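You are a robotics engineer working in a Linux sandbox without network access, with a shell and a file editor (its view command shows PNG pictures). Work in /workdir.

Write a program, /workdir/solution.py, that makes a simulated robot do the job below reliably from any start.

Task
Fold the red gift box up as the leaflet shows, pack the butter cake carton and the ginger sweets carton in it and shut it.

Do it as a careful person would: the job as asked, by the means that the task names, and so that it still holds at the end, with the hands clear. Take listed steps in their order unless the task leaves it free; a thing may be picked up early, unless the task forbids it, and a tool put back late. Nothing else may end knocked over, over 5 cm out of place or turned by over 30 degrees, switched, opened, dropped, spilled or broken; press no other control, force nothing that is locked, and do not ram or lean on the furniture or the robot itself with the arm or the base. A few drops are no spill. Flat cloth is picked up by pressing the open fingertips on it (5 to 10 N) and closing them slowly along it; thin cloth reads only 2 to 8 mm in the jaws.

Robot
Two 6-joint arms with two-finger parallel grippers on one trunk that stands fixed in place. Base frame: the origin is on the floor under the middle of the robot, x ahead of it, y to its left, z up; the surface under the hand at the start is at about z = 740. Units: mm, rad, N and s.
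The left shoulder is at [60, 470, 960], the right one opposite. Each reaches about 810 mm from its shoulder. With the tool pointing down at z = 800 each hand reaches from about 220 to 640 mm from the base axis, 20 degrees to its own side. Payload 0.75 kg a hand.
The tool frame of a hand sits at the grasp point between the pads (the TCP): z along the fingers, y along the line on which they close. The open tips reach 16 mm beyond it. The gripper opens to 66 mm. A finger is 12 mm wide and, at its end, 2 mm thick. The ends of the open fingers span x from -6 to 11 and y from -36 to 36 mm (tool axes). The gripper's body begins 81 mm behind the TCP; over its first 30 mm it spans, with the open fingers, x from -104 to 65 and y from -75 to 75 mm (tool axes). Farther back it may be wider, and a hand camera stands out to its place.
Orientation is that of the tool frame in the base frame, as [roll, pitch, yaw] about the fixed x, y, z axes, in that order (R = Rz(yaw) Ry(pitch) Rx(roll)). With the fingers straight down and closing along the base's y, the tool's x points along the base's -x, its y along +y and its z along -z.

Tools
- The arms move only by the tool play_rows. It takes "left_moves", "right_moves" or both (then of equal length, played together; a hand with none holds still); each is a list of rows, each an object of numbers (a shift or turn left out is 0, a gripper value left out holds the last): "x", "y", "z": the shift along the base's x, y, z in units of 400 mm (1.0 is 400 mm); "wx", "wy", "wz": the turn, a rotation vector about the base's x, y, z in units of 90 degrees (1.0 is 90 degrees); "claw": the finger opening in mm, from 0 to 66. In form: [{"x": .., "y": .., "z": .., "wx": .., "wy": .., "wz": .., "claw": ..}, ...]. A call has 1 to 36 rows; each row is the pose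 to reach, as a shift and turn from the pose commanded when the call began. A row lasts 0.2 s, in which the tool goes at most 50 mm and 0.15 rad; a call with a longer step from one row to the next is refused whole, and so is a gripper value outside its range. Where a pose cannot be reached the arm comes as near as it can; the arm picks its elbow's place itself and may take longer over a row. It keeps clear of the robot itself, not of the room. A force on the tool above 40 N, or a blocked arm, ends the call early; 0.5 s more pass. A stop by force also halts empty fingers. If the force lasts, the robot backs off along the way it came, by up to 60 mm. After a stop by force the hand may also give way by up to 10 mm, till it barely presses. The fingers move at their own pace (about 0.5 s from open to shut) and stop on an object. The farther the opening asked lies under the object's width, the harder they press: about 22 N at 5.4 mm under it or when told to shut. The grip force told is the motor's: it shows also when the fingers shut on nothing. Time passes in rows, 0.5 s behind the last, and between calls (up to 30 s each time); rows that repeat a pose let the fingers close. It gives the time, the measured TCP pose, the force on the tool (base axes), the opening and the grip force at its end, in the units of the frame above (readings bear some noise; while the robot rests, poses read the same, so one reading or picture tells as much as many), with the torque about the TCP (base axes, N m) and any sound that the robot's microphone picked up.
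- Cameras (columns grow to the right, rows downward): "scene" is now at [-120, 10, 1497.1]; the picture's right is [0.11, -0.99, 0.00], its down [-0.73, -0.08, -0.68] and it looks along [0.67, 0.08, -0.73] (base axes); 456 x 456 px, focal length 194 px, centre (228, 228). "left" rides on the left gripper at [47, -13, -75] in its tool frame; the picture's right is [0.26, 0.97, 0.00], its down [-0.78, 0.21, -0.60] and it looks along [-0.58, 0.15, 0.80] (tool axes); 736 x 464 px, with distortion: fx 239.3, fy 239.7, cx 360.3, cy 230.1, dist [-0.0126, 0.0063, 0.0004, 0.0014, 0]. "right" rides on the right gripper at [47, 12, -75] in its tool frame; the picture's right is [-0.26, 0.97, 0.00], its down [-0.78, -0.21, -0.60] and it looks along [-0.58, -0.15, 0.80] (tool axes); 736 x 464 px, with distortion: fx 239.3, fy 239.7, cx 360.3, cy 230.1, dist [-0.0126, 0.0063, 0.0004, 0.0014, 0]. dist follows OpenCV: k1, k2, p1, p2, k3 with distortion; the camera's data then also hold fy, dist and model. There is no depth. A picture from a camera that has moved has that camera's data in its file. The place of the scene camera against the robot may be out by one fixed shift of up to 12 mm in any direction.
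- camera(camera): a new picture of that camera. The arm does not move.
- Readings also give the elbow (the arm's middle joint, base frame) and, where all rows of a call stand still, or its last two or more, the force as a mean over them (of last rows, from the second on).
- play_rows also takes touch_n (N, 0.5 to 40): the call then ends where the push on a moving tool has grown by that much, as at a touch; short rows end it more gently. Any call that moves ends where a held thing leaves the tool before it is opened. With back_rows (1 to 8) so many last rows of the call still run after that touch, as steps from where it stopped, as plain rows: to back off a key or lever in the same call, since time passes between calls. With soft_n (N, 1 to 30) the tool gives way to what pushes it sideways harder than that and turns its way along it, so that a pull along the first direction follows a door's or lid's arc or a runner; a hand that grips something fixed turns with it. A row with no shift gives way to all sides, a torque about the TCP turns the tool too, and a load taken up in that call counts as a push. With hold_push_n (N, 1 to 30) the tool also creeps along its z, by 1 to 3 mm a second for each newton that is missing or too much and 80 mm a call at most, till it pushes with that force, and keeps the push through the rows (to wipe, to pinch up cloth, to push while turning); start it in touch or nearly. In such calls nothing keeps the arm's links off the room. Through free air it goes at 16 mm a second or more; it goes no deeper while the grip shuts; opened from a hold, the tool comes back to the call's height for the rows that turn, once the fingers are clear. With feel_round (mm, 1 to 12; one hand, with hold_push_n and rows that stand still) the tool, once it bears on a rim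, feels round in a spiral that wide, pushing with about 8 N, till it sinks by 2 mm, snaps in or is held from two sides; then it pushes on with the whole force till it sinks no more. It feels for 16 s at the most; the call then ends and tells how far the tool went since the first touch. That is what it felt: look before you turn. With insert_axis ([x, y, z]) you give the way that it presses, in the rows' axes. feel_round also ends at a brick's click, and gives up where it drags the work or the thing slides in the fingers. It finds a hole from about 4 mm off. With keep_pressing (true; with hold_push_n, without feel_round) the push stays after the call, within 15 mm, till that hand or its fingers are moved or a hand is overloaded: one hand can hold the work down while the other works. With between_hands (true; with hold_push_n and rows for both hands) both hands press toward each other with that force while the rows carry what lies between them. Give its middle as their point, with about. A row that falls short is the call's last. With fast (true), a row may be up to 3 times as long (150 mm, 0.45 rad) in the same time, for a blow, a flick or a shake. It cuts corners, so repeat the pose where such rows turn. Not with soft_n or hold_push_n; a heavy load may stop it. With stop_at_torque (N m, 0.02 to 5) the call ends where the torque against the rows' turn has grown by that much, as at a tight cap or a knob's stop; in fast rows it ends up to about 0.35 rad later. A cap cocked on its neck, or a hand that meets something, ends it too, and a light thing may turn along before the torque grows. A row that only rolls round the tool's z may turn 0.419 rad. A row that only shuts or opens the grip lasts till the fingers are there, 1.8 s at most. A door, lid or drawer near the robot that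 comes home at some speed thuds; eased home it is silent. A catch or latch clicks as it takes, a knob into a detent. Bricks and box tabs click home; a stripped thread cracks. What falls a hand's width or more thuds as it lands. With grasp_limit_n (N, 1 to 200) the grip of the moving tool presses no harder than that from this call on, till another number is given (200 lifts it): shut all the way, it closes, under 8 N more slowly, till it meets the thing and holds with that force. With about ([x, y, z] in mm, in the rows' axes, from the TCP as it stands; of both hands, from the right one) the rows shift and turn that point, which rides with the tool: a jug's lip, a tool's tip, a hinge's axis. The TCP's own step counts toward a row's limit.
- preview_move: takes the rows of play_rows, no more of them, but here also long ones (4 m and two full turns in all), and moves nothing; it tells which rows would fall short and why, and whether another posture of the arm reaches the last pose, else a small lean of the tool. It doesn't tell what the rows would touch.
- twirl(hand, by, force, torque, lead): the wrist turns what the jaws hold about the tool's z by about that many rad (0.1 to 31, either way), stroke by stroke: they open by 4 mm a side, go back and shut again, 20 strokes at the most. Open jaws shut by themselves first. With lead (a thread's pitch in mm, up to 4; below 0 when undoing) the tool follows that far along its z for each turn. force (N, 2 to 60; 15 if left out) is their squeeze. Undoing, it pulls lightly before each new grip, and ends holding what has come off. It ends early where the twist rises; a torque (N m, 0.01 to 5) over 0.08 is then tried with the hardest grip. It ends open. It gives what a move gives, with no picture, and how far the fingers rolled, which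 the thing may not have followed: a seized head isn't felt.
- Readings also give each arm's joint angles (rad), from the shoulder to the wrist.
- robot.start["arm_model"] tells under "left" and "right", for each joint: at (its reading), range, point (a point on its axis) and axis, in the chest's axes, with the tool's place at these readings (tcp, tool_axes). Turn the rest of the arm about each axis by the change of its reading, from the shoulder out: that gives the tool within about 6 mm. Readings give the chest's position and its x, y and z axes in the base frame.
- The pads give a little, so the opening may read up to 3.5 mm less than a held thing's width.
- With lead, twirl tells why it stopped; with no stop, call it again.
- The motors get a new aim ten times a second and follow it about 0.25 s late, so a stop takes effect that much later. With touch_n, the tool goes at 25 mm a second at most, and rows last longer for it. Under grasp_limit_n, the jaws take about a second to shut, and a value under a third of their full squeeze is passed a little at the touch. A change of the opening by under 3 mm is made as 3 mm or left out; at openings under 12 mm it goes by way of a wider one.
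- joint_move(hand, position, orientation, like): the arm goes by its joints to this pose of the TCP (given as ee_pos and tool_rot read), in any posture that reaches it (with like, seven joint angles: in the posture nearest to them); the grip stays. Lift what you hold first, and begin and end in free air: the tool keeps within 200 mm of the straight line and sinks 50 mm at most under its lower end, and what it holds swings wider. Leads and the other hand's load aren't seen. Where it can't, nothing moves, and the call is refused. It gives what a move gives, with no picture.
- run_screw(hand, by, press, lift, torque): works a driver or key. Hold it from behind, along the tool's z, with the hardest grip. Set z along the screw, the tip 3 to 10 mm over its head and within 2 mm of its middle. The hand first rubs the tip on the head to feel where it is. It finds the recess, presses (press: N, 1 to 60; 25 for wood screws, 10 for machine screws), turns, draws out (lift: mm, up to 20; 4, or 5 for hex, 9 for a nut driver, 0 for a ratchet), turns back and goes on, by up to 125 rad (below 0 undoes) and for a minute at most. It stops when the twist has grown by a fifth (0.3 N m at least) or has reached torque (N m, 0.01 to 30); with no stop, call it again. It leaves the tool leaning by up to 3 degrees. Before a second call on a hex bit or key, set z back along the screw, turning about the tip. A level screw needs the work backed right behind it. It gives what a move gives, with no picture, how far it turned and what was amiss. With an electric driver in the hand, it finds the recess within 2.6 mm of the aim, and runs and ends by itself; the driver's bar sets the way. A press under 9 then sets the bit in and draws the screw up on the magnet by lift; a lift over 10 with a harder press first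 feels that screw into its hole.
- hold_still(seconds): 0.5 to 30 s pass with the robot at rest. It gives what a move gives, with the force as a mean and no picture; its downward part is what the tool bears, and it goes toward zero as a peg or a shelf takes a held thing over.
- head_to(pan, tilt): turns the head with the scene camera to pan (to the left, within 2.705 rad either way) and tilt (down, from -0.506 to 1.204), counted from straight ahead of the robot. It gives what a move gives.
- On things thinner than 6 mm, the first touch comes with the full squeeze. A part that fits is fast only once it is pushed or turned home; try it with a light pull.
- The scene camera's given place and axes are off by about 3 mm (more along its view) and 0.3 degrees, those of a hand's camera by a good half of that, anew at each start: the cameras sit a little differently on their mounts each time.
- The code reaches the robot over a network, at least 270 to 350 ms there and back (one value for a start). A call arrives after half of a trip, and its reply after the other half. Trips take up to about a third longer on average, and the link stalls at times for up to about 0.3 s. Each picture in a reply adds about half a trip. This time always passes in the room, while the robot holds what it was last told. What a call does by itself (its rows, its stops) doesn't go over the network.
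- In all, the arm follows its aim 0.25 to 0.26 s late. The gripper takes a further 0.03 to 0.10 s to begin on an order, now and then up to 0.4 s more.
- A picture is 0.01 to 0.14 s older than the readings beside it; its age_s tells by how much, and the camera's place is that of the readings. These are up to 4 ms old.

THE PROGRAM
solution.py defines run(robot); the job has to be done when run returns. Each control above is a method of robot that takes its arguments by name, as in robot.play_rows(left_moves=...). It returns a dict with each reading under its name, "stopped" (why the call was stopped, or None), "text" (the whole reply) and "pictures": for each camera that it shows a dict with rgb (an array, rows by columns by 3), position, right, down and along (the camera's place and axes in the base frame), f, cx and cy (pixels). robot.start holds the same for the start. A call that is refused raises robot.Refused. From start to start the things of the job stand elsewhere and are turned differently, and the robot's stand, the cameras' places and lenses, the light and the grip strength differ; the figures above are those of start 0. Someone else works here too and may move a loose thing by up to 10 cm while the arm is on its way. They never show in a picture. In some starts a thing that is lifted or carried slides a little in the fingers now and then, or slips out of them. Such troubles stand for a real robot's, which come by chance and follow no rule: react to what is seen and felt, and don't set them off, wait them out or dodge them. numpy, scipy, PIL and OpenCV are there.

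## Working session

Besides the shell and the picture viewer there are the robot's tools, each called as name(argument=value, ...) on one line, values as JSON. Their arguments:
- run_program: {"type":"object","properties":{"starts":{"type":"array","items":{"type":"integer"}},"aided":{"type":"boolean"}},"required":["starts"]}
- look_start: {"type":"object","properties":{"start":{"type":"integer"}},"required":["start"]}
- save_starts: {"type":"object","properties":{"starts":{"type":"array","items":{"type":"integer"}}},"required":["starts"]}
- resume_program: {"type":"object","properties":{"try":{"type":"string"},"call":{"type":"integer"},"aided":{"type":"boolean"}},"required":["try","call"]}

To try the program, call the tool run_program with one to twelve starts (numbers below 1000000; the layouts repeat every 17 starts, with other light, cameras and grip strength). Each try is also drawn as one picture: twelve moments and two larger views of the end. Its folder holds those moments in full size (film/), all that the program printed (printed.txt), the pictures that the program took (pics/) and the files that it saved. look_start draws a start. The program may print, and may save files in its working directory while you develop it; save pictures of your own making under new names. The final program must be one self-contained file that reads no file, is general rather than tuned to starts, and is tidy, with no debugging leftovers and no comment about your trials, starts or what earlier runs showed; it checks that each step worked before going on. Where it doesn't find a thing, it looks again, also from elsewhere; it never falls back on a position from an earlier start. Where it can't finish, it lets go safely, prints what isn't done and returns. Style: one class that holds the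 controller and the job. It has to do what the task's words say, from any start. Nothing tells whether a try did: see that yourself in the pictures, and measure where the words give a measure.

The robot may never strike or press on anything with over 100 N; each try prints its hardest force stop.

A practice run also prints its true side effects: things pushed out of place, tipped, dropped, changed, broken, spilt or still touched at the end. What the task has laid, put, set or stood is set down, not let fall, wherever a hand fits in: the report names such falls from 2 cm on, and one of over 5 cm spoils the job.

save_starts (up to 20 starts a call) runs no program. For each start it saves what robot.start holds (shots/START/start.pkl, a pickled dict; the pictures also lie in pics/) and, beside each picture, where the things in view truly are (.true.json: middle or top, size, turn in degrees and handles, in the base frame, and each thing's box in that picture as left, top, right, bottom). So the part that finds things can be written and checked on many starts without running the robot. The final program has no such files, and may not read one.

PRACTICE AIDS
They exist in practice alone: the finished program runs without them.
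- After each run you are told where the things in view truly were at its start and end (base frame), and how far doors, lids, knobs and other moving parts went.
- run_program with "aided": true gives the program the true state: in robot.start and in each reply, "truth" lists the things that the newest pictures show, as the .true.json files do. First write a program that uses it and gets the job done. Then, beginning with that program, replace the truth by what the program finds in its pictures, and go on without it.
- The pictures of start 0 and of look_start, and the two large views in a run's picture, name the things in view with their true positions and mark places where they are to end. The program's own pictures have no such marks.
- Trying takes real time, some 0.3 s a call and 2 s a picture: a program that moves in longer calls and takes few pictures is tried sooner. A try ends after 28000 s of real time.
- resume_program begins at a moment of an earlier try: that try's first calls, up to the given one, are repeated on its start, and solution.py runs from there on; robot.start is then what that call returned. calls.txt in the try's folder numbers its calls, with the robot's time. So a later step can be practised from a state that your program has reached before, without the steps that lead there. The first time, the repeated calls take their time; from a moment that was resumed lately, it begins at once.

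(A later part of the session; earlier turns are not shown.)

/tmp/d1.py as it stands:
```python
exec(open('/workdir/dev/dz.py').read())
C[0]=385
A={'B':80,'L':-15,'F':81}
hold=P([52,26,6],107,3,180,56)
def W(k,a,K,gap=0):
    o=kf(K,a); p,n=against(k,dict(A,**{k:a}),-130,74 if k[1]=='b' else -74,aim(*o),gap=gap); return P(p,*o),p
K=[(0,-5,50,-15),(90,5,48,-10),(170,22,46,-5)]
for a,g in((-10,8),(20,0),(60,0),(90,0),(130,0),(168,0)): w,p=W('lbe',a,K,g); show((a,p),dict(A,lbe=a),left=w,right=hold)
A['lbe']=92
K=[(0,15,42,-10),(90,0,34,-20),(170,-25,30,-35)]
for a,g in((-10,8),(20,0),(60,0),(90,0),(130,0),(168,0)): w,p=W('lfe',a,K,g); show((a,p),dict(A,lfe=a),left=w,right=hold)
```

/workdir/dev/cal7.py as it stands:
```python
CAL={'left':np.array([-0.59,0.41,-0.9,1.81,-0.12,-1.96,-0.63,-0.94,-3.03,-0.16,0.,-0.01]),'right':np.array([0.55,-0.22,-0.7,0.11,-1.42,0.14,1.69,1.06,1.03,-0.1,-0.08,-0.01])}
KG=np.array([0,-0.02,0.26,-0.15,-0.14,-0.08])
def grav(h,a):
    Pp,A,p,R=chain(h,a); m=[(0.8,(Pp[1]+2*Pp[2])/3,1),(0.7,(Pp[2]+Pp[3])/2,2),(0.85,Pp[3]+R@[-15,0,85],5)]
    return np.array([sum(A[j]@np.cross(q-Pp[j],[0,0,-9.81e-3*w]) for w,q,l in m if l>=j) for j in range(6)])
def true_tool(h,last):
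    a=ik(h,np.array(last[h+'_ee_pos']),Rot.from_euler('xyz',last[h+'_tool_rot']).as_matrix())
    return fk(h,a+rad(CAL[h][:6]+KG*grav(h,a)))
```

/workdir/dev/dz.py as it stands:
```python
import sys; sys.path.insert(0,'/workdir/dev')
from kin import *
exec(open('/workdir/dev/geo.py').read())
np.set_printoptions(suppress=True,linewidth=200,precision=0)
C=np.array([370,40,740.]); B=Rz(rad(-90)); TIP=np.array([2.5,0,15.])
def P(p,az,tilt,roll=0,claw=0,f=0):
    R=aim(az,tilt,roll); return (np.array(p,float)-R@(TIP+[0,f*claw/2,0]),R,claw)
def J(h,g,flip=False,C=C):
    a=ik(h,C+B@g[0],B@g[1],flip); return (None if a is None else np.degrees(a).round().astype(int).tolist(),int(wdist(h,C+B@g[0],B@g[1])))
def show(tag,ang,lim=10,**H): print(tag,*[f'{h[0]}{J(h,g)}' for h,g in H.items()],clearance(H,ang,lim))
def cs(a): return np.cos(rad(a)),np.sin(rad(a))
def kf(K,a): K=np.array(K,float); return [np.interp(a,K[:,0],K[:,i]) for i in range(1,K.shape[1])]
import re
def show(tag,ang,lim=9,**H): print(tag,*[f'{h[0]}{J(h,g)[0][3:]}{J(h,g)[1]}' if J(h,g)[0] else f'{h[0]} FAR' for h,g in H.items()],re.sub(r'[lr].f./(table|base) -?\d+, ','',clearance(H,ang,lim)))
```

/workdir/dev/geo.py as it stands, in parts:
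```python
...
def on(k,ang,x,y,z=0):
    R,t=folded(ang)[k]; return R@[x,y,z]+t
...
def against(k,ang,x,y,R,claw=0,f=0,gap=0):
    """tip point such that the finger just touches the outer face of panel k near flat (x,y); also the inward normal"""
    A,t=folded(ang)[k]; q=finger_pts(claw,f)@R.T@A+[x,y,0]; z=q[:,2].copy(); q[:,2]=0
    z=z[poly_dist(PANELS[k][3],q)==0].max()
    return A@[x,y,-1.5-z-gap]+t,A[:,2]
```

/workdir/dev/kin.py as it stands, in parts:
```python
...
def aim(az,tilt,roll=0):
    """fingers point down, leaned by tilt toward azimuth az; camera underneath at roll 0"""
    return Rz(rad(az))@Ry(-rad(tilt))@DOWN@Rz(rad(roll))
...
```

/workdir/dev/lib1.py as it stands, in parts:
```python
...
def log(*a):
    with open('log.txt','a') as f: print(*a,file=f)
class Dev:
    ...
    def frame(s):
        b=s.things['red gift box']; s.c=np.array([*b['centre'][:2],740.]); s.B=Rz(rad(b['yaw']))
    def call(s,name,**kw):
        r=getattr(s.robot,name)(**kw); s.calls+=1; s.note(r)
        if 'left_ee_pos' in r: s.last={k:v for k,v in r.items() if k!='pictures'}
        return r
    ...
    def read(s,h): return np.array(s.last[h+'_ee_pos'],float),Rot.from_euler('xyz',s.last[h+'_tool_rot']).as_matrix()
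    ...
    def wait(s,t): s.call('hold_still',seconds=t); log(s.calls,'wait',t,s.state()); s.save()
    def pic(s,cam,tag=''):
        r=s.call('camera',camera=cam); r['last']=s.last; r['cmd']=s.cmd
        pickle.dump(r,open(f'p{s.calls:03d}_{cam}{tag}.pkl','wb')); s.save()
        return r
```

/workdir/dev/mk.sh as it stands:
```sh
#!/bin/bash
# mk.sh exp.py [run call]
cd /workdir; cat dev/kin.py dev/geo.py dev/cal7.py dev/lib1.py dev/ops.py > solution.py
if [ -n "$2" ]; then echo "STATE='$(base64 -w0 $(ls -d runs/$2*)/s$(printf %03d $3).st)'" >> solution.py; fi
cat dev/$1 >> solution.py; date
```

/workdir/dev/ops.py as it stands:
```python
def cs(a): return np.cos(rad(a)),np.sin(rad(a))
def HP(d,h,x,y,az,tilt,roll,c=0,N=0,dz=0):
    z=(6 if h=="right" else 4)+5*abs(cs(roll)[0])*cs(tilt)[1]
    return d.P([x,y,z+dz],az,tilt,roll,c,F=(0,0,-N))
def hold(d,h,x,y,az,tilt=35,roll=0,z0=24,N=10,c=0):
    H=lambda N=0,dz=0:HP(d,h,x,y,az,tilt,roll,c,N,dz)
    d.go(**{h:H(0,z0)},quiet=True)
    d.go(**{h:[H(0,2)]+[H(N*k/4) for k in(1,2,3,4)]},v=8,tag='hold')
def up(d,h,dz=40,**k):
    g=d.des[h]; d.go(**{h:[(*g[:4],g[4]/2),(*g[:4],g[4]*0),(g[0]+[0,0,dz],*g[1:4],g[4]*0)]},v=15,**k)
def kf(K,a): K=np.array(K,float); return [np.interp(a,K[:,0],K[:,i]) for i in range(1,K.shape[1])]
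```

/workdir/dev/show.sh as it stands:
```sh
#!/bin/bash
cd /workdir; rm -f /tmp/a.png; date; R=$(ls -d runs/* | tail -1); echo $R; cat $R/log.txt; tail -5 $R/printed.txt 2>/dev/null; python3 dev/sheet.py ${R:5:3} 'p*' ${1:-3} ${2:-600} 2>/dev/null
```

```bash
cd /workdir && sed -i 's/(90,5,48,-10),(170,22,46,-5)/(90,10,52,-10),(170,28,53,-5)/' /tmp/d1.py; python3 /tmp/d1.py | sed 's/r\[[^]]*\]...//; s/r.cam.L 0, //; s/array//' | head -6
cat > dev/e16.py <<'E'
def M(h,p,az,t,r,c=0,f=0,F=(0,0,0)):
    m=[-1,1,1]
    return (p,az,t,r,c,f,F) if h=='left' else (np.multiply(p,m),180-az,t,-r,c,-f,np.multiply(F,m))
def ear(d,h,k,K):
    A=dict(d.ang); a0=d.ang[h[0]+k[1:]]
    def W(a,gap=0,N=0,dp=(0,0,0)):
        o=kf(K,a); p,n=against(k,dict(A,**{k:a}),-130,74 if k[1]=='b' else -74,aim(*o),gap=gap); return d.P(*M(h,p+dp,*o,F=n*N))
    go=lambda w,**kw:d.go(**{h:w},**kw)
    go([W(a0,10,dp=(-45,-30 if k[1]=='b' else 0,60)),W(a0,10,dp=(-40,0,10)),W(a0,8)],v=25,quiet=True)
    go([W(a,0,1+a/90) for a in(0,20,40,60,75,90)],v=9,tag=90)
    go([W(a,0,1+a/90) for a in(110,130,150)],v=8,tag=150)
    go([W(a,0,3) for a in(160,168)],v=5,tag=168)
    go([W(a) for a in(150,130,110,90)]+[W(80,5),W(80,5,dp=(-60,0,60))],v=14,tag='out')
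def run(robot):
    d=Dev(robot); P=d.P; d.frame()
    d.go(left=[P([-100,-60,110],0,20,-120),P([-180,20,90],-5,50,-15)],v=30,quiet=True)
    ear(d,'left','lbe',[(0,-5,50,-15),(90,10,52,-10),(170,28,53,-5)])
    d.pic('left')
    ear(d,'left','lfe',[(0,15,42,-10),(90,0,34,-20),(170,-25,30,-35)])
    d.pic('left');d.pic('scene')
E
dev/mk.sh e16.py 027 81 && python3 dev/fake.py
```

```text
(-10, ([-125.,   90.,   13.])) l[-69, 53, 113]457  l.f-/lbe 6, hands 137
(20, ([-131.,   55.,   19.])) l[-78, 49, 121]413  l.f+/lbe 8, l.f-/lbe 0, hands 129
(60, ([-114.,   28.,   24.])) l[-93, 43, 131]375  l.f+/lbe 1, l.f-/lbe 0, hands 109
(90, ([-95.,  20.,  26.])) l[-104, 40, 136]364  l.f+/lbe 0, l.f-/lbe 0, hands 91
(130, ([-68.,  27.,  25.])) l[-122, 34, 144]364  l.f+/lbe 0, l.f-/lbe 0, hands 66
(168, ([-52.,  48.,  21.])) l[-137, 30, 152]378  l.f+/B 9, l.f+/lbe 0, l.f-/lbe 1, l.rail/lfe 9, l.rail/lw 0, hands 47
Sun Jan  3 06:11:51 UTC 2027
ok []
```

resume_program(try="027_start7", call=81, aided=true)

```text
start 7: the program ran to its end; ended at 177 s after 14 calls; force stops 0; side effects: month box is still touched; picture: runs/028_start7/film.png
truly, at the start (base frame, mm): red gift box middle [339.0, 1.0, 741.0], turned -92.0 degrees; butter cake carton middle [371.0, 411.0, 750.0], turned -48.0 degrees; red gift box inside top [343.0, 1.0, 743.0], turned -92.0 degrees; ginger sweets carton middle [403.0, -257.0, 749.0], turned -180.0 degrees; red gift box right outer wall middle [334.0, -124.0, 741.0], turned to -0.0 degrees (shut 90.0, open 0.0); red gift box right wall top middle [333.0, -158.0, 741.0], turned to 0.0 degrees (shut 90.0, open 0.0); red gift box right back ear middle [421.0, -117.0, 741.0], turned to 0.0 degrees (shut 90.0, open 0.0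); red gift box right front ear middle [248.0, -110.0, 741.0], turned to -0.0 degrees (shut 90.0, open 0.0); red gift box right inner wall middle [331.0, -193.0, 741.0], turned to 0.0 degrees (shut 90.0, open 0.0); red gift box back wall middle [427.0, -2.0, 741.0], turned to -0.0 degrees (shut 90.0, open 0.0); red gift box front wall middle [251.0, 5.0, 741.0], turned to 0.0 degrees (shut 90.0, open 0.0); red gift box left outer wall middle [344.0, 126.0, 741.0], turned to -0.0 degrees (shut 90.0, open 0.0); red gift box left wall top middle [345.0, 161.0, 741.0], turned to 0.0 degrees (shut 90.0, open 0.0); red gift box left inner wall middle [346.0, 195.0, 741.0], turned to 0.0 degrees (shut 90.0, open 0.0); red gift box left front ear middle [257.0, 120.0, 741.0], turned to -0.0 degrees (shut 90.0, open 0.0); red gift box right lid wing middle [510.0, -111.0, 741.0], turned to 0.0 degrees (shut 90.0, open 0.0)
truly, at the end (base frame, mm): red gift box middle [388.0, 38.0, 741.0], turned -96.0 degrees; butter cake carton middle [371.0, 411.0, 750.0], turned -48.0 degrees; red gift box inside top [392.0, 38.0, 743.0], turned -96.0 degrees; ginger sweets carton middle [403.0, -257.0, 749.0], turned -180.0 degrees; red gift box back wall middle [456.0, 31.0, 771.0], turned to 68.0 degrees (shut 90.0, open 0.0); red gift box right outer wall middle [375.0, -86.0, 741.0], turned to 0.0 degrees (shut 90.0, open 0.0); red gift box right back ear middle [449.0, -83.0, 767.0], turned to -13.5 degrees (shut 90.0, open 0.0); red gift box left wall top middle [404.0, 197.0, 742.0], turned to 0.1 degrees (shut 90.0, open 0.0); red gift box left inner wall middle [408.0, 231.0, 742.0], turned to -0.0 degrees (shut 90.0, open 0.0); red gift box left front ear middle [353.0, 132.0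, 779.0], turned to 89.7 degrees (shut 90.0, open 0.0); red gift box front wall middle [321.0, 45.0, 771.0], turned to 68.8 degrees (shut 90.0, open 0.0); red gift box right wall top middle [371.0, -121.0, 742.0], turned to 0.2 degrees (shut 90.0, open 0.0); red gift box right front ear middle [305.0, -68.0, 768.0], turned to -10.3 degrees (shut 90.0, open 0.0); red gift box left outer wall middle [401.0, 163.0, 742.0], turned to 0.0 degrees (shut 90.0, open 0.0); red gift box left back ear middle [442.0, 125.0, 779.0], turned to 86.5 degrees (shut 90.0, open 0.0); red gift box right lid wing middle [490.0, -78.0, 844.0], turned to 0.1 degrees (shut 90.0, open 0.0)
truly, parts that move: red gift box right outer wall turns from 90 (shut) to 0 (open) degrees: -0 at the start, -0 to -0 on the way, 0 at the end; red gift box right wall top turns from 90 (shut) to 0 (open) degrees: 0 at the start, 0 to 0.2 on the way, 0.2 at the end; red gift box right back ear turns from 90 (shut) to 0 (open) degrees: 0 at the start, -13.5 to 0 on the way, -13.5 at the end; red gift box right front ear turns from 90 (shut) to 0 (open) degrees: -0 at the start, -27.2 to 1.2 on the way, -10.3 at the end; red gift box right inner wall turns from 90 (shut) to 0 (open) degrees: 0 at the start, 0 to 0 on the way, -0 at the end; red gift box back wall turns from 90 (shut) to 0 (open) degrees: -0 at the start, -0 to 80.2 on the way, 68 at the end; red gift box front wall turns from 90 (shut) to 0 (open) degrees: 0 at the start, 0 to 146.6 on the way, 68.8 at the end; red gift box left outer wall turns from 90 (shut) to 0 (open) degrees: -0 at the start, -0 to -0 on the way, 0 at the end
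```

```bash
cd /workdir && dev/show.sh 3 500
```

```text
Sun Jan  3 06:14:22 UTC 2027
runs/028_start7
84 90 L [-91.7  16.9  23.9] e [ 2.9 -3.5 -2.2] F [ 1 11 -8] | [0 0 1] -96 t0 F=81 B=80 lfe=-10 rfe=-10 lbe=94 rbe=-14 lw=-7
85 150 L [-57.   38.2  24. ] e [0.4 1.6 0.9] F [-5 -8  5] | [0 0 1] -96 t0 F=81 B=70 L=-15 lfe=-10 rfe=-10 lbe=149 rbe=-14 lw=-7
86 168 L [-52.9  51.4  21.5] e [-1.2  3.4  0.6] F [-5 -9  6] | [0 0 1] -96 t0 F=81 B=68 L=-15 lfe=-10 rfe=-10 lbe=168 rbe=-14 lw=-7
87 out L [-166.8   21.6   84.7] e [-0.3 -1.1 -1. ] F [ 2 11 -7] | [0 0 1] -96 t0 F=81 B=68 lfe=-10 rfe=-10 lbe=86 rbe=-14 lw=-7
90 90 L [-93.6 -21.7  25. ] e [ 2.1 -2.  -0.1] F [-6 -8  3] | [0 0 1] -96 t0 F=81 B=68 lfe=94 rfe=-10 lbe=86 rbe=-14
91 150 L [-53.2 -43.3  20.9] e [ 3.7 -6.4 -1.4] F [-7 -8  4] | [0 0 1] -96 t0 F=75 B=68 L=-15 lfe=158 rfe=-10 lbe=86 rbe=-14
92 168 L [-49.2 -52.6  18.7] e [ 2.3 -4.5 -1.9] F [-6 -6  3] | [0 0 1] -96 t0 F=69 B=68 L=-15 lfe=172 rfe=-10 lbe=86 rbe=-14
93 out L [-167.9  -22.2   84.2] e [-0.3  0.1 -0.5] F [ 4  9 -6] | [0 0 1] -96 t0 F=69 B=68 lfe=90 rfe=-10 lbe=86 rbe=-14
```

```bash
cd /workdir && head -3 dev/e16.py >> dev/ops.py && cat > dev/e17.py <<'E'
def run(robot):
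    d=Dev(robot); P=d.P; d.frame(); h='left'; go=lambda w,**kw:d.go(**{h:w},**kw)
    def W(o,s,ins=0,Fr=0,Ft=0,dp=(0,0,0),t=14):
        A={'lo':o,'lt':s/2,'li':s/2}; co,si=cs(o+s)
        E=on('li',A,-223.4,0,-1.5); u=aim(0,t)[:,2] if o+s<90-t else np.array([co,0,-si])
        return P(*M(h,E+ins*u+dp,0,t,-90,66,1,F=Fr*np.array([co,0,-si])+Ft*np.array([si,0,co])))
    go([W(0,0,dp=(-9,0,40)),W(0,0,dp=(-9,0,12))],v=25,quiet=True)
    go([W(0,0,dp=(-8,0,0)),W(0,0,0,3),W(0,0,0,5)],v=4,tag='push')
    go([W(a*.1,a*.9,0,5,min(1.5,a/10)) for a in(5,10,15,20,30)],v=5,tag='lift')
    go([W(6,40,0,3,1.5),W(10,50,3,1,1.5),W(14,62,12,0,1.5)],v=6,tag='lift')
    go([W(20,75,14,0,2),W(30,85,14,0,2),W(45,90,14,0,2)],v=8,tag='more')
    d.pic('scene')
    go([W(60,90,14,0,2),W(75,90,14,0,2.5),W(90,90,14,0,3)],v=8,tag='more')
    d.pic('scene');d.pic('left')
E
dev/mk.sh e17.py 028 95 && python3 dev/fake.py
```

```text
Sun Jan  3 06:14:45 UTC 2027
102 {'l.rail/r.motor': (1, 8), 'l.f-/r.motor': (1, 7)}
ok []
```

```bash
cd /workdir && python3 - <<'E'
s=open('/workdir/dev/e17.py').read()
s=s[:s.index("    d.pic('scene')")]
s=s.replace("    go([W(0,0,dp=(-9,0,40))","    up(d,'right',15); hold(d,'right',80,10,107,3,-180,c=56,N=12,z0=12); d.frame()\n    go([W(0,0,dp=(-9,0,40))")
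s+='''    go([W(30,70,14),W(20,40,14),W(15,35,14,dp=(-10,0,0)),W(15,35,dp=(-40,0,40))],v=12,tag='off')
    d.pic('scene')
    def V(o,s,r,t,c,N=0,dp=(0,0,0)):
        co,si=cs(o+s); return P(*M(h,on('li',{'lo':o,'lt':s/2,'li':s/2},-163.1-r,0,-1.5)+dp,0,t,-90,c,-1,F=N*np.array([si,0,co])))
    o,s=d.ang['lo'],d.ang['lt']+d.ang['li']
    go([V(o,s,33,30,50,dp=(-45,0,45)),V(o,s,33,50,50,dp=(-15,0,0))],v=20,quiet=True)
    go([V(o,s,33,50,50),V(45,70,33,50,50,2),V(70,90,35,50,50,3)],v=8,tag=70)
    go([V(88,95,36,30,50,3)],v=6,tag=90); d.pic('scene');d.pic('right')
    go([V(90,115,38,22,46,3),V(90,135,40,14,38,2)],v=6,tag=135)
    go([V(90,160,42,5,24,1),V(90,180,42,0,13,0)],v=4,tag=180);d.pic('right')
    g=P(*M(h,[-90,0,22],0,0,-90,4)); go([g,g,g],tag='pinch');d.pic('right')
    g=P(*M(h,[-90,0,22],0,0,-90,40)); go([g,g,P(*M(h,[-90,0,90],0,0,-90,66))],tag='open');d.pic('right');d.pic('left')
'''
open('/workdir/dev/e17.py','w').write(s)
E
dev/mk.sh e17.py 028 95 && python3 dev/fake.py
```

```text
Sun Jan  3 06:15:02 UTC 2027
106 {'l.rail/table': (-13, 9)}
107 {'l.rail/table': (-13, 0)}
ok []
```

```bash
cd /workdir && sed -i "s/^    go(\[V(o,s,33,30/    if o+s<45: return\n    go([V(o,s,33,30/" dev/e17.py && dev/mk.sh e17.py 028 95 && python3 dev/fake.py
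```

```text
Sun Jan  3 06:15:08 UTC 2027
ok []
```

resume_program(try="028_start7", call=95, aided=true)

```text
start 7: the program ran to its end; ended at 202 s after 10 calls; force stops 0; side effects: month box is still touched; month box right side is still touched; picture: runs/029_start7/film.png
truly, at the start (base frame, mm): red gift box middle [339.0, 1.0, 741.0], turned -92.0 degrees; butter cake carton middle [371.0, 411.0, 750.0], turned -48.0 degrees; red gift box inside top [343.0, 1.0, 743.0], turned -92.0 degrees; ginger sweets carton middle [403.0, -257.0, 749.0], turned -180.0 degrees; red gift box right outer wall middle [334.0, -124.0, 741.0], turned to -0.0 degrees (shut 90.0, open 0.0); red gift box right wall top middle [333.0, -158.0, 741.0], turned to 0.0 degrees (shut 90.0, open 0.0); red gift box right back ear middle [421.0, -117.0, 741.0], turned to 0.0 degrees (shut 90.0, open 0.0); red gift box right front ear middle [248.0, -110.0, 741.0], turned to -0.0 degrees (shut 90.0, open 0.0); red gift box right inner wall middle [331.0, -193.0, 741.0], turned to 0.0 degrees (shut 90.0, open 0.0); red gift box back wall middle [427.0, -2.0, 741.0], turned to -0.0 degrees (shut 90.0, open 0.0); red gift box front wall middle [251.0, 5.0, 741.0], turned to 0.0 degrees (shut 90.0, open 0.0); red gift box left outer wall middle [344.0, 126.0, 741.0], turned to -0.0 degrees (shut 90.0, open 0.0); red gift box left wall top middle [345.0, 161.0, 741.0], turned to 0.0 degrees (shut 90.0, open 0.0); red gift box left inner wall middle [346.0, 195.0, 741.0], turned to 0.0 degrees (shut 90.0, open 0.0); red gift box left front ear middle [257.0, 120.0, 741.0], turned to -0.0 degrees (shut 90.0, open 0.0); red gift box right lid wing middle [510.0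, -111.0, 741.0], turned to 0.0 degrees (shut 90.0, open 0.0)
truly, at the end (base frame, mm): red gift box middle [388.0, 38.0, 741.0], turned -96.0 degrees; butter cake carton middle [371.0, 411.0, 750.0], turned -48.0 degrees; red gift box inside top [392.0, 38.0, 743.0], turned -96.0 degrees; ginger sweets carton middle [403.0, -257.0, 749.0], turned -180.0 degrees; red gift box right outer wall middle [375.0, -86.0, 741.0], turned to -0.0 degrees (shut 90.0, open 0.0); red gift box right back ear middle [449.0, -83.0, 767.0], turned to -13.5 degrees (shut 90.0, open 0.0); red gift box right wall top middle [371.0, -121.0, 742.0], turned to 0.2 degrees (shut 90.0, open 0.0); red gift box right front ear middle [305.0, -69.0, 768.0], turned to -10.3 degrees (shut 90.0, open 0.0); red gift box back wall middle [456.0, 31.0, 771.0], turned to 68.0 degrees (shut 90.0, open 0.0); red gift box front wall middle [321.0, 45.0, 771.0], turned to 68.8 degrees (shut 90.0, open 0.0); red gift box right inner wall middle [368.0, -155.0, 742.0], turned to -0.0 degrees (shut 90.0, open 0.0); red gift box left inner wall middle [408.0, 230.0, 748.0], turned to 11.3 degrees (shut 90.0, open 0.0); red gift box left wall top middle [405.0, 197.0, 742.0], turned to 1.3 degrees (shut 90.0, open 0.0); red gift box left outer wall middle [401.0, 162.0, 742.0], turned to 0.0 degrees (shut 90.0, open 0.0); red gift box left back ear middle [442.0, 124.0, 779.0], turned to 86.4 degrees (shut 90.0, open 0.0); red gift box left lid wing middle [514.0, 131.0, 843.0], turned to -6.6 degrees (shut 90.0, open 0.0)
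truly, parts that move: red gift box right outer wall turns from 90 (shut) to 0 (open) degrees: -0 at the start, -0 to -0 on the way, -0 at the end; red gift box right wall top turns from 90 (shut) to 0 (open) degrees: 0 at the start, 0 to 0.2 on the way, 0.2 at the end; red gift box right back ear turns from 90 (shut) to 0 (open) degrees: 0 at the start, -13.5 to 0 on the way, -13.5 at the end; red gift box right front ear turns from 90 (shut) to 0 (open) degrees: -0 at the start, -10.3 to -0 on the way, -10.3 at the end; red gift box right inner wall turns from 90 (shut) to 0 (open) degrees: 0 at the start, 0 to 0 on the way, -0 at the end; red gift box back wall turns from 90 (shut) to 0 (open) degrees: -0 at the start, -0 to 80.2 on the way, 68 at the end; red gift box front wall turns from 90 (shut) to 0 (open) degrees: 0 at the start, 0 to 80.9 on the way, 68.8 at the end; red gift box left outer wall turns from 90 (shut) to 0 (open) degrees: -0 at the start, -0 to -0 on the way, 0 at the end
```

```bash
cd /workdir && dev/show.sh 3 500
```

```text
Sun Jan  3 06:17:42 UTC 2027
runs/029_start7
96  R [56.4 24.3 10.8] e [  4.8  -1.6 -10.4] F [-2  1 -6] | [ 1 -1  1] -96 t0 F=69 B=68 lfe=90 rfe=-10 lbe=86 rbe=-14
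98 hold R [81.1 10.8  7.1] e [1.1 0.8 0.8] F [ 2 -2 23] | [0 0 1] -96 t0 F=69 B=68 lfe=90 rfe=-10 lbe=86 rbe=-14
100 push L [-223.4   -0.5    1. ] e [-0.  -0.5  1. ] F [-14 -12   8] | [0 0 1] -96 t0 F=69 B=68 lfe=90 rfe=-10 lbe=86 rbe=-14
101 lift L [-215.3   -0.7   34.4] e [ 0.4 -0.7 -1.1] F [-9 -1 -5] | [0 0 1] -96 t0 F=69 B=68 lfe=90 rfe=-10 lbe=86 rbe=-14 lt=15 li=16
102 lift L [-168.7   -0.7   69. ] e [ 3.7 -0.7  0.9] F [ -6 -11   2] | [0 0 1] -96 t0 F=69 B=68 lfe=90 rfe=-10 lbe=86 rbe=-14 lt=1 li=11
103 more L [-103.2   -2.5   84.3] e [ 3.  -2.5 -2.4] F [ -8 -10   1] | [0 0 1] -96 t0 F=69 B=68 L=-15 lfe=90 rfe=-10 lbe=86 rbe=-14 lw=-7
104 off L [-241.5   -0.9  105.1] e [-1.7 -0.9 -1.6] F [ 3  5 -5] | [0 0 1] -96 t0 F=69 B=68 rfe=-10 lbe=86 rbe=-14 lt=1 li=11
```

```bash
cd /workdir && python3 - <<'E'
s=open('/workdir/dev/e17.py').read()
a=s.index("    up(d,'right',15)"); b=s.index("    go([W(20,75,14")
s=s[:a]+'''    s=d.ang['lt']+d.ang['li']
    go([W(0,s,dp=(-12,0,25)),W(0,s,12,dp=(-10,0,0))],v=15,quiet=True)
    go([W(0,s,12,1),W(2,25,12,2,1),W(6,40,12,2,1.5),W(14,62,14,0,1.5)],v=7,tag='lift')
'''+s[b:]
open('/workdir/dev/e18.py','w').write(s)
E
dev/mk.sh e18.py 029 105 && python3 dev/fake.py
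```

```text
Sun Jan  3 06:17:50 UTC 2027
ok []
```

resume_program(try="029_start7", call=105, aided=true)

```text
start 7: the program ran to its end; ended at 233 s after 16 calls; force stops 0; side effects: month box is still touched; month box right side is still touched; month box left inner is still touched; picture: runs/030_start7/film.png
truly, at the start (base frame, mm): red gift box middle [339.0, 1.0, 741.0], turned -92.0 degrees; butter cake carton middle [371.0, 411.0, 750.0], turned -48.0 degrees; red gift box inside top [343.0, 1.0, 743.0], turned -92.0 degrees; ginger sweets carton middle [403.0, -257.0, 749.0], turned -180.0 degrees; red gift box right outer wall middle [334.0, -124.0, 741.0], turned to -0.0 degrees (shut 90.0, open 0.0); red gift box right wall top middle [333.0, -158.0, 741.0], turned to 0.0 degrees (shut 90.0, open 0.0); red gift box right back ear middle [421.0, -117.0, 741.0], turned to 0.0 degrees (shut 90.0, open 0.0); red gift box right front ear middle [248.0, -110.0, 741.0], turned to -0.0 degrees (shut 90.0, open 0.0); red gift box right inner wall middle [331.0, -193.0, 741.0], turned to 0.0 degrees (shut 90.0, open 0.0); red gift box back wall middle [427.0, -2.0, 741.0], turned to -0.0 degrees (shut 90.0, open 0.0); red gift box front wall middle [251.0, 5.0, 741.0], turned to 0.0 degrees (shut 90.0, open 0.0); red gift box left outer wall middle [344.0, 126.0, 741.0], turned to -0.0 degrees (shut 90.0, open 0.0); red gift box left wall top middle [345.0, 161.0, 741.0], turned to 0.0 degrees (shut 90.0, open 0.0); red gift box left inner wall middle [346.0, 195.0, 741.0], turned to 0.0 degrees (shut 90.0, open 0.0); red gift box left front ear middle [257.0, 120.0, 741.0], turned to -0.0 degrees (shut 90.0, open 0.0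); red gift box right lid wing middle [510.0, -111.0, 741.0], turned to 0.0 degrees (shut 90.0, open 0.0)
truly, at the end (base frame, mm): red gift box middle [388.0, 38.0, 741.0], turned -96.0 degrees; butter cake carton middle [371.0, 411.0, 750.0], turned -48.0 degrees; red gift box inside top [392.0, 38.0, 743.0], turned -96.0 degrees; ginger sweets carton middle [403.0, -257.0, 749.0], turned -180.0 degrees; red gift box left inner wall middle [395.0, 104.0, 791.0], turned to 107.6 degrees (shut 90.0, open 0.0); red gift box left wall top middle [398.0, 129.0, 808.0], turned to 20.4 degrees (shut 90.0, open 0.0); red gift box left outer wall middle [398.0, 130.0, 773.0], turned to 90.8 degrees (shut 90.0, open 0.0); red gift box right outer wall middle [375.0, -86.0, 741.0], turned to -0.0 degrees (shut 90.0, open 0.0); red gift box left back ear middle [442.0, 122.0, 779.0], turned to 92.8 degrees (shut 90.0, open 0.0); red gift box left front ear middle [353.0, 131.0, 779.0], turned to 92.8 degrees (shut 90.0, open 0.0); red gift box right back ear middle [449.0, -83.0, 767.0], turned to -13.4 degrees (shut 90.0, open 0.0); red gift box right wall top middle [372.0, -121.0, 742.0], turned to 0.2 degrees (shut 90.0, open 0.0); red gift box right front ear middle [305.0, -68.0, 768.0], turned to -10.3 degrees (shut 90.0, open 0.0); red gift box back wall middle [456.0, 31.0, 771.0], turned to 68.1 degrees (shut 90.0, open 0.0); red gift box front wall middle [321.0, 45.0, 771.0], turned to 68.8 degrees (shut 90.0, open 0.0); red gift box right inner wall middle [368.0, -155.0, 742.0], turned to -0.0 degrees (shut 90.0, open 0.0)
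truly, parts that move: red gift box right outer wall turns from 90 (shut) to 0 (open) degrees: -0 at the start, -0 to -0 on the way, -0 at the end; red gift box right wall top turns from 90 (shut) to 0 (open) degrees: 0 at the start, 0 to 0.2 on the way, 0.2 at the end; red gift box right back ear turns from 90 (shut) to 0 (open) degrees: 0 at the start, -13.5 to 0 on the way, -13.4 at the end; red gift box right front ear turns from 90 (shut) to 0 (open) degrees: -0 at the start, -10.3 to -0 on the way, -10.3 at the end; red gift box right inner wall turns from 90 (shut) to 0 (open) degrees: 0 at the start, 0 to 0 on the way, -0 at the end; red gift box back wall turns from 90 (shut) to 0 (open) degrees: -0 at the start, -0 to 68.2 on the way, 68.1 at the end; red gift box front wall turns from 90 (shut) to 0 (open) degrees: 0 at the start, 0 to 69 on the way, 68.8 at the end; red gift box left outer wall turns from 90 (shut) to 0 (open) degrees: -0 at the start, -0 to 97 on the way, 90.8 at the end
```

```bash
cd /workdir && dev/show.sh 3 500
```

```text
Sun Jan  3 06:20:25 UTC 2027
runs/030_start7
107 lift L [-171.8    0.    65.5] e [ 0.1  0.  -0.6] F [-3 -1 -5] | [0 0 1] -96 t0 F=69 B=68 lfe=90 rfe=-10 lbe=86 rbe=-14 lo=19 lt=18 li=37
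108 more L [-105.4   -0.1   85.3] e [ 0.8 -0.1 -1.3] F [ -9 -10   1] | [0 0 1] -96 t0 F=69 B=68 lfe=90 rfe=-10 lbe=86 rbe=-14 lo=51 lt=21 li=67
109 off L [-240.6   -0.7  104.9] e [-0.8 -0.7 -1.7] F [ 3  6 -5] | [0 0 1] -96 t0 F=69 B=68 rfe=-10 lbe=86 rbe=-14 lo=22 lt=8 li=33
112 70 L [-78.4  -1.7  78.8] e [ 1.2 -1.7 -1.5] F [-5 -7  6] | [0 0 1] -96 t0 F=69 B=68 lfe=90 rfe=-10 lbe=87 rbe=-14 lo=84 lt=18 li=63
113 90 L [-55.3  -0.2  67.4] e [-0.7 -0.2 -1.5] F [-4 -6  1] | [0 0 1] -96 t0 F=69 B=68 lfe=110 rfe=-10 lbe=109 rbe=-14 lo=97 lt=22 li=70
116 135 L [-53.8   2.5  50.2] e [ 3.8  2.5 10.3] F [ -8 -12  14] | [0 0 1] -96 t0 F=69 B=68 lfe=107 rfe=-10 lbe=106 rbe=-14 lo=96 lt=22 li=98
117 180 L [-70.    2.6  45.3] e [15.   2.6 22.8] F [ -8 -15  23] | [0 0 1] -96 t0 F=69 B=68 lfe=97 rfe=-10 lbe=97 rbe=-13 lo=93 lt=20 li=112
119 pinch L [-76.7   2.6  45. ] e [13.3  2.6 23. ] F [-10 -18  24] | [0 0 1] -96 t0 F=69 B=68 lfe=96 rfe=-10 lbe=96 rbe=-13 lo=92 lt=23 li=110
!! ["left hand out of reach, approached as far as the arm can: row 1 (row 1: the arm can't take that pose from this posture; short by 0.0 mm and 0.052 rad)"]
```

View /tmp/a.png

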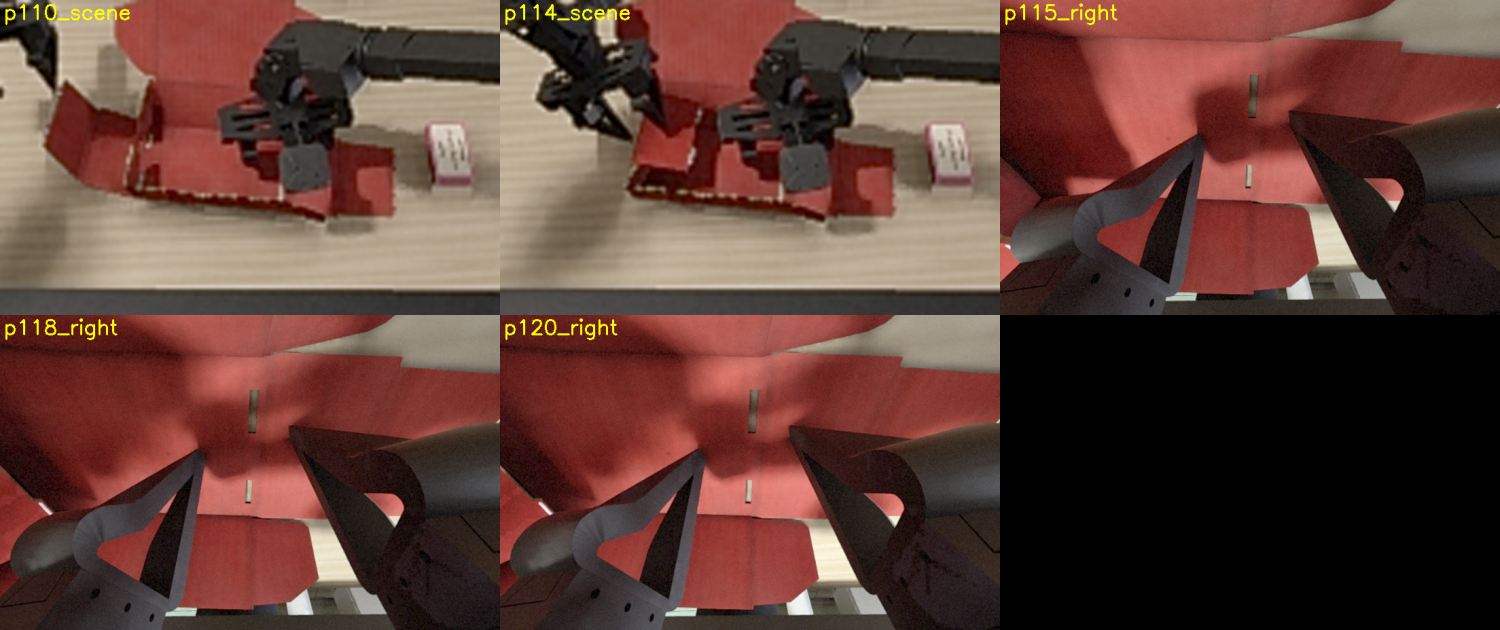

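```bash
cd /workdir && cat > dev/e19.py <<'E'
def run(robot):
    d=Dev(robot); P=d.P; d.frame()
    def W(a,c=20): return P(on('F',{'F':a},-55,-108,0),40,22,-140,c)
    d.go(left=[P([-100,-70,110],40,22,-140,30),P([-55,-75,90],40,22,-140,30),W(69,30)],v=25,quiet=True)
    def T(a):
        a0=d.ang['F']; s=np.sign(a-a0)
        d.go(left=W(a+s*15,30),v=10,quiet=True); b=d.ang['F']
        d.go(left=W((a+a0)/2,50),v=10,quiet=True); log(a0,'->',b,'->',d.ang['F'])
    for a in(76,82,88,93,70,60,45,70,85,93): T(a)
    d.go(left=W(108,30),v=10,quiet=True); d.wait(15); d.go(left=W(80,50),v=10); d.wait(5)
    d.call('head_to',pan=2.5,tilt=0)
E
dev/mk.sh e19.py 028 95 && python3 dev/fake.py
```

```text
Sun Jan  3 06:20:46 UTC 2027
ok []
```

resume_program(try="028_start7", call=95, aided=true)

```text
start 7: the program ran to its end; ended at 239 s after 26 calls; force stops 0; side effects: month box is still touched; picture: runs/031_start7/film.png
truly, at the start (base frame, mm): red gift box middle [339.0, 1.0, 741.0], turned -92.0 degrees; butter cake carton middle [371.0, 411.0, 750.0], turned -48.0 degrees; red gift box inside top [343.0, 1.0, 743.0], turned -92.0 degrees; ginger sweets carton middle [403.0, -257.0, 749.0], turned -180.0 degrees; red gift box right outer wall middle [334.0, -124.0, 741.0], turned to -0.0 degrees (shut 90.0, open 0.0); red gift box right wall top middle [333.0, -158.0, 741.0], turned to 0.0 degrees (shut 90.0, open 0.0); red gift box right back ear middle [421.0, -117.0, 741.0], turned to 0.0 degrees (shut 90.0, open 0.0); red gift box right front ear middle [248.0, -110.0, 741.0], turned to -0.0 degrees (shut 90.0, open 0.0); red gift box right inner wall middle [331.0, -193.0, 741.0], turned to 0.0 degrees (shut 90.0, open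 0.0); red gift box back wall middle [427.0, -2.0, 741.0], turned to -0.0 degrees (shut 90.0, open 0.0); red gift box front wall middle [251.0, 5.0, 741.0], turned to 0.0 degrees (shut 90.0, open 0.0); red gift box left outer wall middle [344.0, 126.0, 741.0], turned to -0.0 degrees (shut 90.0, open 0.0); red gift box left wall top middle [345.0, 161.0, 741.0], turned to 0.0 degrees (shut 90.0, open 0.0); red gift box left inner wall middle [346.0, 195.0, 741.0], turned to 0.0 degrees (shut 90.0, open 0.0); red gift box left front ear middle [257.0, 120.0, 741.0], turned to -0.0 degrees (shut 90.0, open 0.0); red gift box right lid wing middle [510.0, -111.0, 741.0], turned to 0.0 degrees (shut 90.0, open 0.0)
truly, at the end (base frame, mm): red gift box middle [388.0, 38.0, 741.0], turned -96.0 degrees; red gift box inside top [392.0, 38.0, 743.0], turned -96.0 degrees; red gift box left front ear middle [361.0, 132.0, 775.0], turned to 89.6 degrees (shut 90.0, open 0.0); red gift box front wall middle [327.0, 45.0, 772.0], turned to 80.9 degrees (shut 90.0, open 0.0); red gift box back wall middle [456.0, 31.0, 771.0], turned to 68.0 degrees (shut 90.0, open 0.0); red gift box right outer wall middle [375.0, -86.0, 741.0], turned to 0.0 degrees (shut 90.0, open 0.0); red gift box right back ear middle [449.0, -83.0, 767.0], turned to -13.4 degrees (shut 90.0, open 0.0); red gift box right front ear middle [312.0, -69.0, 771.0], turned to -6.9 degrees (shut 90.0, open 0.0); red gift box right wall top middle [372.0, -121.0, 742.0], turned to 0.2 degrees (shut 90.0, open 0.0); red gift box left outer wall middle [401.0, 163.0, 742.0], turned to 0.0 degrees (shut 90.0, open 0.0); red gift box left back ear middle [442.0, 125.0, 779.0], turned to 86.4 degrees (shut 90.0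, open 0.0); red gift box right lid wing middle [490.0, -78.0, 844.0], turned to 0.1 degrees (shut 90.0, open 0.0); red gift box left wall top middle [404.0, 197.0, 742.0], turned to 0.1 degrees (shut 90.0, open 0.0); red gift box lid middle [501.0, 27.0, 844.0], turned to -14.9 degrees (shut 90.0, open 0.0); red gift box right inner wall middle [368.0, -155.0, 742.0], turned to -0.0 degrees (shut 90.0, open 0.0); red gift box left inner wall middle [408.0, 231.0, 742.0], turned to -0.0 degrees (shut 90.0, open 0.0)
truly, parts that move: red gift box right outer wall turns from 90 (shut) to 0 (open) degrees: -0 at the start, -0 to -0 on the way, 0 at the end; red gift box right wall top turns from 90 (shut) to 0 (open) degrees: 0 at the start, 0 to 0.2 on the way, 0.2 at the end; red gift box right back ear turns from 90 (shut) to 0 (open) degrees: 0 at the start, -13.5 to 0 on the way, -13.4 at the end; red gift box right front ear turns from 90 (shut) to 0 (open) degrees: -0 at the start, -10.3 to -0 on the way, -6.9 at the end; red gift box right inner wall turns from 90 (shut) to 0 (open) degrees: 0 at the start, 0 to 0 on the way, -0 at the end; red gift box back wall turns from 90 (shut) to 0 (open) degrees: -0 at the start, -0 to 68 on the way, 68 at the end; red gift box front wall turns from 90 (shut) to 0 (open) degrees: 0 at the start, 0 to 92.4 on the way, 80.9 at the end; red gift box left outer wall turns from 90 (shut) to 0 (open) degrees: -0 at the start, -0 to -0 on the way, 0 at the end
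```

```bash
cd /workdir && dev/show.sh 3 500
```

```text
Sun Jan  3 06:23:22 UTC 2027
runs/031_start7
68.8 -> 76.2 -> 76.5
76.5 -> 81.7 -> 81.1
81.1 -> 88.4 -> 81.1
81.1 -> 92.4 -> 81.1
81.1 -> 69.6 -> 69.3
69.3 -> 61.8 -> 63.8
63.8 -> 41.3 -> 63.5
63.5 -> 70.5 -> 70.7
70.7 -> 84.1 -> 80.9
80.9 -> 92.3 -> 80.9
118 wait 15 | [0 0 1] -96 t0 F=92 B=68 L=-15 lfe=90 rfe=-7 lbe=86 rbe=-14
119  L [-55.2 -65.3  50.6] e [-0.2  0.2 -1.6] F [ 7  8 -5] | [0 0 1] -96 t0 F=81 B=68 L=-15 lfe=90 rfe=-7 lbe=86 rbe=-14
120 wait 5 | [0 0 1] -96 t0 F=81 B=68 L=-15 lfe=90 rfe=-7 lbe=86 rbe=-13
```

```bash
cd /workdir
cat > dev/e20.py <<'E'
def run(robot):
    d=Dev(robot); P=d.P; d.frame(); h='left'; go=lambda w,**kw:d.go(**{h:w},**kw)
    Wf=lambda a,dz=0:P(on('F',{'F':a},-60,-108,-1.5)+[0,0,dz],40,22,-140,40,1)
    go([P([-200,-30,130],0,20,-120,40),Wf(55,50),Wf(55),Wf(92),Wf(60),Wf(60,60)],v=22,tag='F')
    Wb=lambda a,dp=(0,0,0):P(on('B',{'B':a},-76,108,-6)+dp,-38,55,-15)
    go([P([-190,70,130],-20,40,-60),Wb(55,(-80,20,30)),Wb(55)],v=25,quiet=True); go([Wb(92),Wb(65),Wb(65,(-80,20,30))],v=14,tag='B')
    def V(o,a,b,r,t,c,N=0,dp=(0,0,0)):
        co,si=cs(o+a+b); return P(*M(h,on('li',{'lo':o,'lt':a,'li':b},-163.1-r,0,-1.5)+dp,0,t,-90,c,-1,F=N*np.array([si,0,co])))
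    o=d.ang['lo'],d.ang['lt'],d.ang['li']
    go([P([-200,70,130],-20,40,-60),V(*o,33,30,50,dp=(-45,0,65)),V(*o,33,50,50,dp=(-15,0,0))],v=25,quiet=True)
    go([V(*o,33,50,50),V(50,16,50,33,50,50,1),V(80,18,65,35,45,52,1)],v=10,tag=80)
    go([V(89,22,80,36,28,50,1)],v=6,tag=90)
    go([V(90,28,95,38,20,46,2),V(90,35,105,40,12,38,2)],v=6,tag=140)
    go([V(90,50,110,42,5,24,2)],v=4,tag=160)
    go([V(90,80,100,42,0,13,0)],v=4,tag=180)
    g=P(*M(h,[-90,0,22],0,0,-90,4)); go([g,g,g],tag='pinch');d.pic('scene')
E
dev/mk.sh e20.py 030 110 && python3 dev/fake.py
```

```text
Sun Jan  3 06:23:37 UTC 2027Traceback (most recent call last):
  File "/workdir/dev/fake.py", line 50, in <module>
    S.run(R()); print('ok',[l for l in open('log.txt') if 'fast' in l])
    ~~~~~^^^^^
  File "/workdir/solution.py", line 247, in run
    go([P([-190,70,130],-20,40,-60),Wb(55,(-80,20,30)),Wb(55)],v=25,quiet=True); go([Wb(92),Wb(65),Wb(65,(-80,20,30))],v=14,tag='B')
    ~~^^^^^^^^^^^^^^^^^^^^^^^^^^^^^^^^^^^^^^^^^^^^^^^^^^^^^^^^^^^^^^^^^^^^^^^^^
  File "/workdir/solution.py", line 243, in <lambda>
    d=Dev(robot); P=d.P; d.frame(); h='left'; go=lambda w,**kw:d.go(**{h:w},**kw)
                                                               ~~~~^^^^^^^^^^^^^^
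  File "/workdir/solution.py", line 184, in go
    assert (q>LO).all() and (q<HI).all(),('limit',h,np.degrees(q))
           ^^^^^^^^^^^^^^^^^^^^^^^^^^^^^
AssertionError: ('limit', 'left', array([-15.8,  72.9,  27.8, -48.7, 105.9, 100.8]))
```

resume_program(try="030_start7", call=110, aided=true)

```text
start 7: the program crashed; ended at 222 s after 1 calls; force stops 0; side effects: month box is still touched; month box right side is still touched; picture: runs/032_start7/film.png
truly, at the start (base frame, mm): red gift box middle [339.0, 1.0, 741.0], turned -92.0 degrees; butter cake carton middle [371.0, 411.0, 750.0], turned -48.0 degrees; red gift box inside top [343.0, 1.0, 743.0], turned -92.0 degrees; ginger sweets carton middle [403.0, -257.0, 749.0], turned -180.0 degrees; red gift box right outer wall middle [334.0, -124.0, 741.0], turned to -0.0 degrees (shut 90.0, open 0.0); red gift box right wall top middle [333.0, -158.0, 741.0], turned to 0.0 degrees (shut 90.0, open 0.0); red gift box right back ear middle [421.0, -117.0, 741.0], turned to 0.0 degrees (shut 90.0, open 0.0); red gift box right front ear middle [248.0, -110.0, 741.0], turned to -0.0 degrees (shut 90.0, open 0.0); red gift box right inner wall middle [331.0, -193.0, 741.0], turned to 0.0 degrees (shut 90.0, open 0.0); red gift box back wall middle [427.0, -2.0, 741.0], turned to -0.0 degrees (shut 90.0, open 0.0); red gift box front wall middle [251.0, 5.0, 741.0], turned to 0.0 degrees (shut 90.0, open 0.0); red gift box left outer wall middle [344.0, 126.0, 741.0], turned to -0.0 degrees (shut 90.0, open 0.0); red gift box left wall top middle [345.0, 161.0, 741.0], turned to 0.0 degrees (shut 90.0, open 0.0); red gift box left inner wall middle [346.0, 195.0, 741.0],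 turned to 0.0 degrees (shut 90.0, open 0.0); red gift box left front ear middle [257.0, 120.0, 741.0], turned to -0.0 degrees (shut 90.0, open 0.0); red gift box right lid wing middle [510.0, -111.0, 741.0], turned to 0.0 degrees (shut 90.0, open 0.0)
truly, at the end (base frame, mm): red gift box middle [388.0, 38.0, 741.0], turned -96.0 degrees; butter cake carton middle [371.0, 411.0, 750.0], turned -48.0 degrees; red gift box inside top [392.0, 38.0, 743.0], turned -96.0 degrees; ginger sweets carton middle [403.0, -257.0, 749.0], turned -180.0 degrees; red gift box right outer wall middle [375.0, -86.0, 741.0], turned to -0.0 degrees (shut 90.0, open 0.0); red gift box right back ear middle [449.0, -83.0, 767.0], turned to -13.5 degrees (shut 90.0, open 0.0); red gift box right wall top middle [372.0, -121.0, 742.0], turned to 0.2 degrees (shut 90.0, open 0.0); red gift box right front ear middle [311.0, -69.0, 771.0], turned to -10.3 degrees (shut 90.0, open 0.0); red gift box left front ear middle [361.0, 131.0, 775.0], turned to 89.6 degrees (shut 90.0, open 0.0); red gift box back wall middle [456.0, 31.0, 771.0], turned to 68.0 degrees (shut 90.0, open 0.0); red gift box front wall middle [327.0, 44.0, 772.0], turned to 81.1 degrees (shut 90.0, open 0.0); red gift box right inner wall middle [368.0, -155.0, 742.0], turned to -0.0 degrees (shut 90.0, open 0.0); red gift box left outer wall middle [401.0, 160.0, 753.0], turned to 21.8 degrees (shut 90.0, open 0.0); red gift box left inner wall middle [406.0, 209.0, 796.0], turned to 33.1 degrees (shut 90.0, open 0.0); red gift box left back ear middle [442.0, 124.0, 779.0], turned to 86.4 degrees (shut 90.0, open 0.0); red gift box left wall top middle [404.0, 192.0, 767.0], turned to 7.9 degrees (shut 90.0, open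 0.0)
truly, parts that move: red gift box right outer wall turns from 90 (shut) to 0 (open) degrees: -0 at the start, -0 to -0 on the way, -0 at the end; red gift box right wall top turns from 90 (shut) to 0 (open) degrees: 0 at the start, 0 to 0.2 on the way, 0.2 at the end; red gift box right back ear turns from 90 (shut) to 0 (open) degrees: 0 at the start, -13.5 to 0 on the way, -13.5 at the end; red gift box right front ear turns from 90 (shut) to 0 (open) degrees: -0 at the start, -10.3 to -0 on the way, -10.3 at the end; red gift box right inner wall turns from 90 (shut) to 0 (open) degrees: 0 at the start, 0 to 0 on the way, -0 at the end; red gift box back wall turns from 90 (shut) to 0 (open) degrees: -0 at the start, -0 to 68 on the way, 68 at the end; red gift box front wall turns from 90 (shut) to 0 (open) degrees: 0 at the start, 0 to 81.1 on the way, 81.1 at the end; red gift box left outer wall turns from 90 (shut) to 0 (open) degrees: -0 at the start, -0 to 51 on the way, 21.8 at the end
Traceback (most recent call last):
  File "solution.py", line 247, in run
    go([P([-190,70,130],-20,40,-60),Wb(55,(-80,20,30)),Wb(55)],v=25,quiet=True); go([Wb(92),Wb(65),Wb(65,(-80,20,30))],v=14,tag='B')
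    ~~^^^^^^^^^^^^^^^^^^^^^^^^^^^^^^^^^^^^^^^^^^^^^^^^^^^^^^^^^^^^^^^^^^^^^^^^^
  File "solution.py", line 243, in <lambda>
    d=Dev(robot); P=d.P; d.frame(); h='left'; go=lambda w,**kw:d.go(**{h:w},**kw)
                                                               ~~~~^^^^^^^^^^^^^^
  File "solution.py", line 184, in go
    assert (q>LO).all() and (q<HI).all(),('limit',h,np.degrees(q))
           ^^^^^^^^^^^^^^^^^^^^^^^^^^^^^
AssertionError: ('limit', 'left', array([-15.8,  72.9,  27.8, -48.7, 105.9, 100.8]))
```

```bash
cd /workdir && dev/show.sh 3 500
```

```text
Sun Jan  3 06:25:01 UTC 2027
runs/032_start7
111 F L [-58.8 -83.2 105.8] e [1.2 0.4 0.4] F [ 0  1 -7] | [0 0 1] -96 t0 F=81 B=68 lfe=90 rfe=-10 lbe=86 rbe=-14 lo=22 lt=8 li=33
                                                               ~~~~^^^^^^^^^^^^^^
  File "solution.py", line 184, in go
    assert (q>LO).all() and (q<HI).all(),('limit',h,np.degrees(q))
           ^^^^^^^^^^^^^^^^^^^^^^^^^^^^^
AssertionError: ('limit', 'left', array([-15.8,  72.9,  27.8, -48.7, 105.9, 100.8]))
```

```bash
cd /workdir && sed -i "s/+dp,-38,55,-15)/+dp,-22,55,-15)/; s/(-80,20,30)/(-80,5,30)/g; /tag='F')/d" dev/e20.py && dev/mk.sh e20.py 032 111 && python3 dev/fake.py 2>&1 | tail -3
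```

```text
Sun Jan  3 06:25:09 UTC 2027
ok []
```

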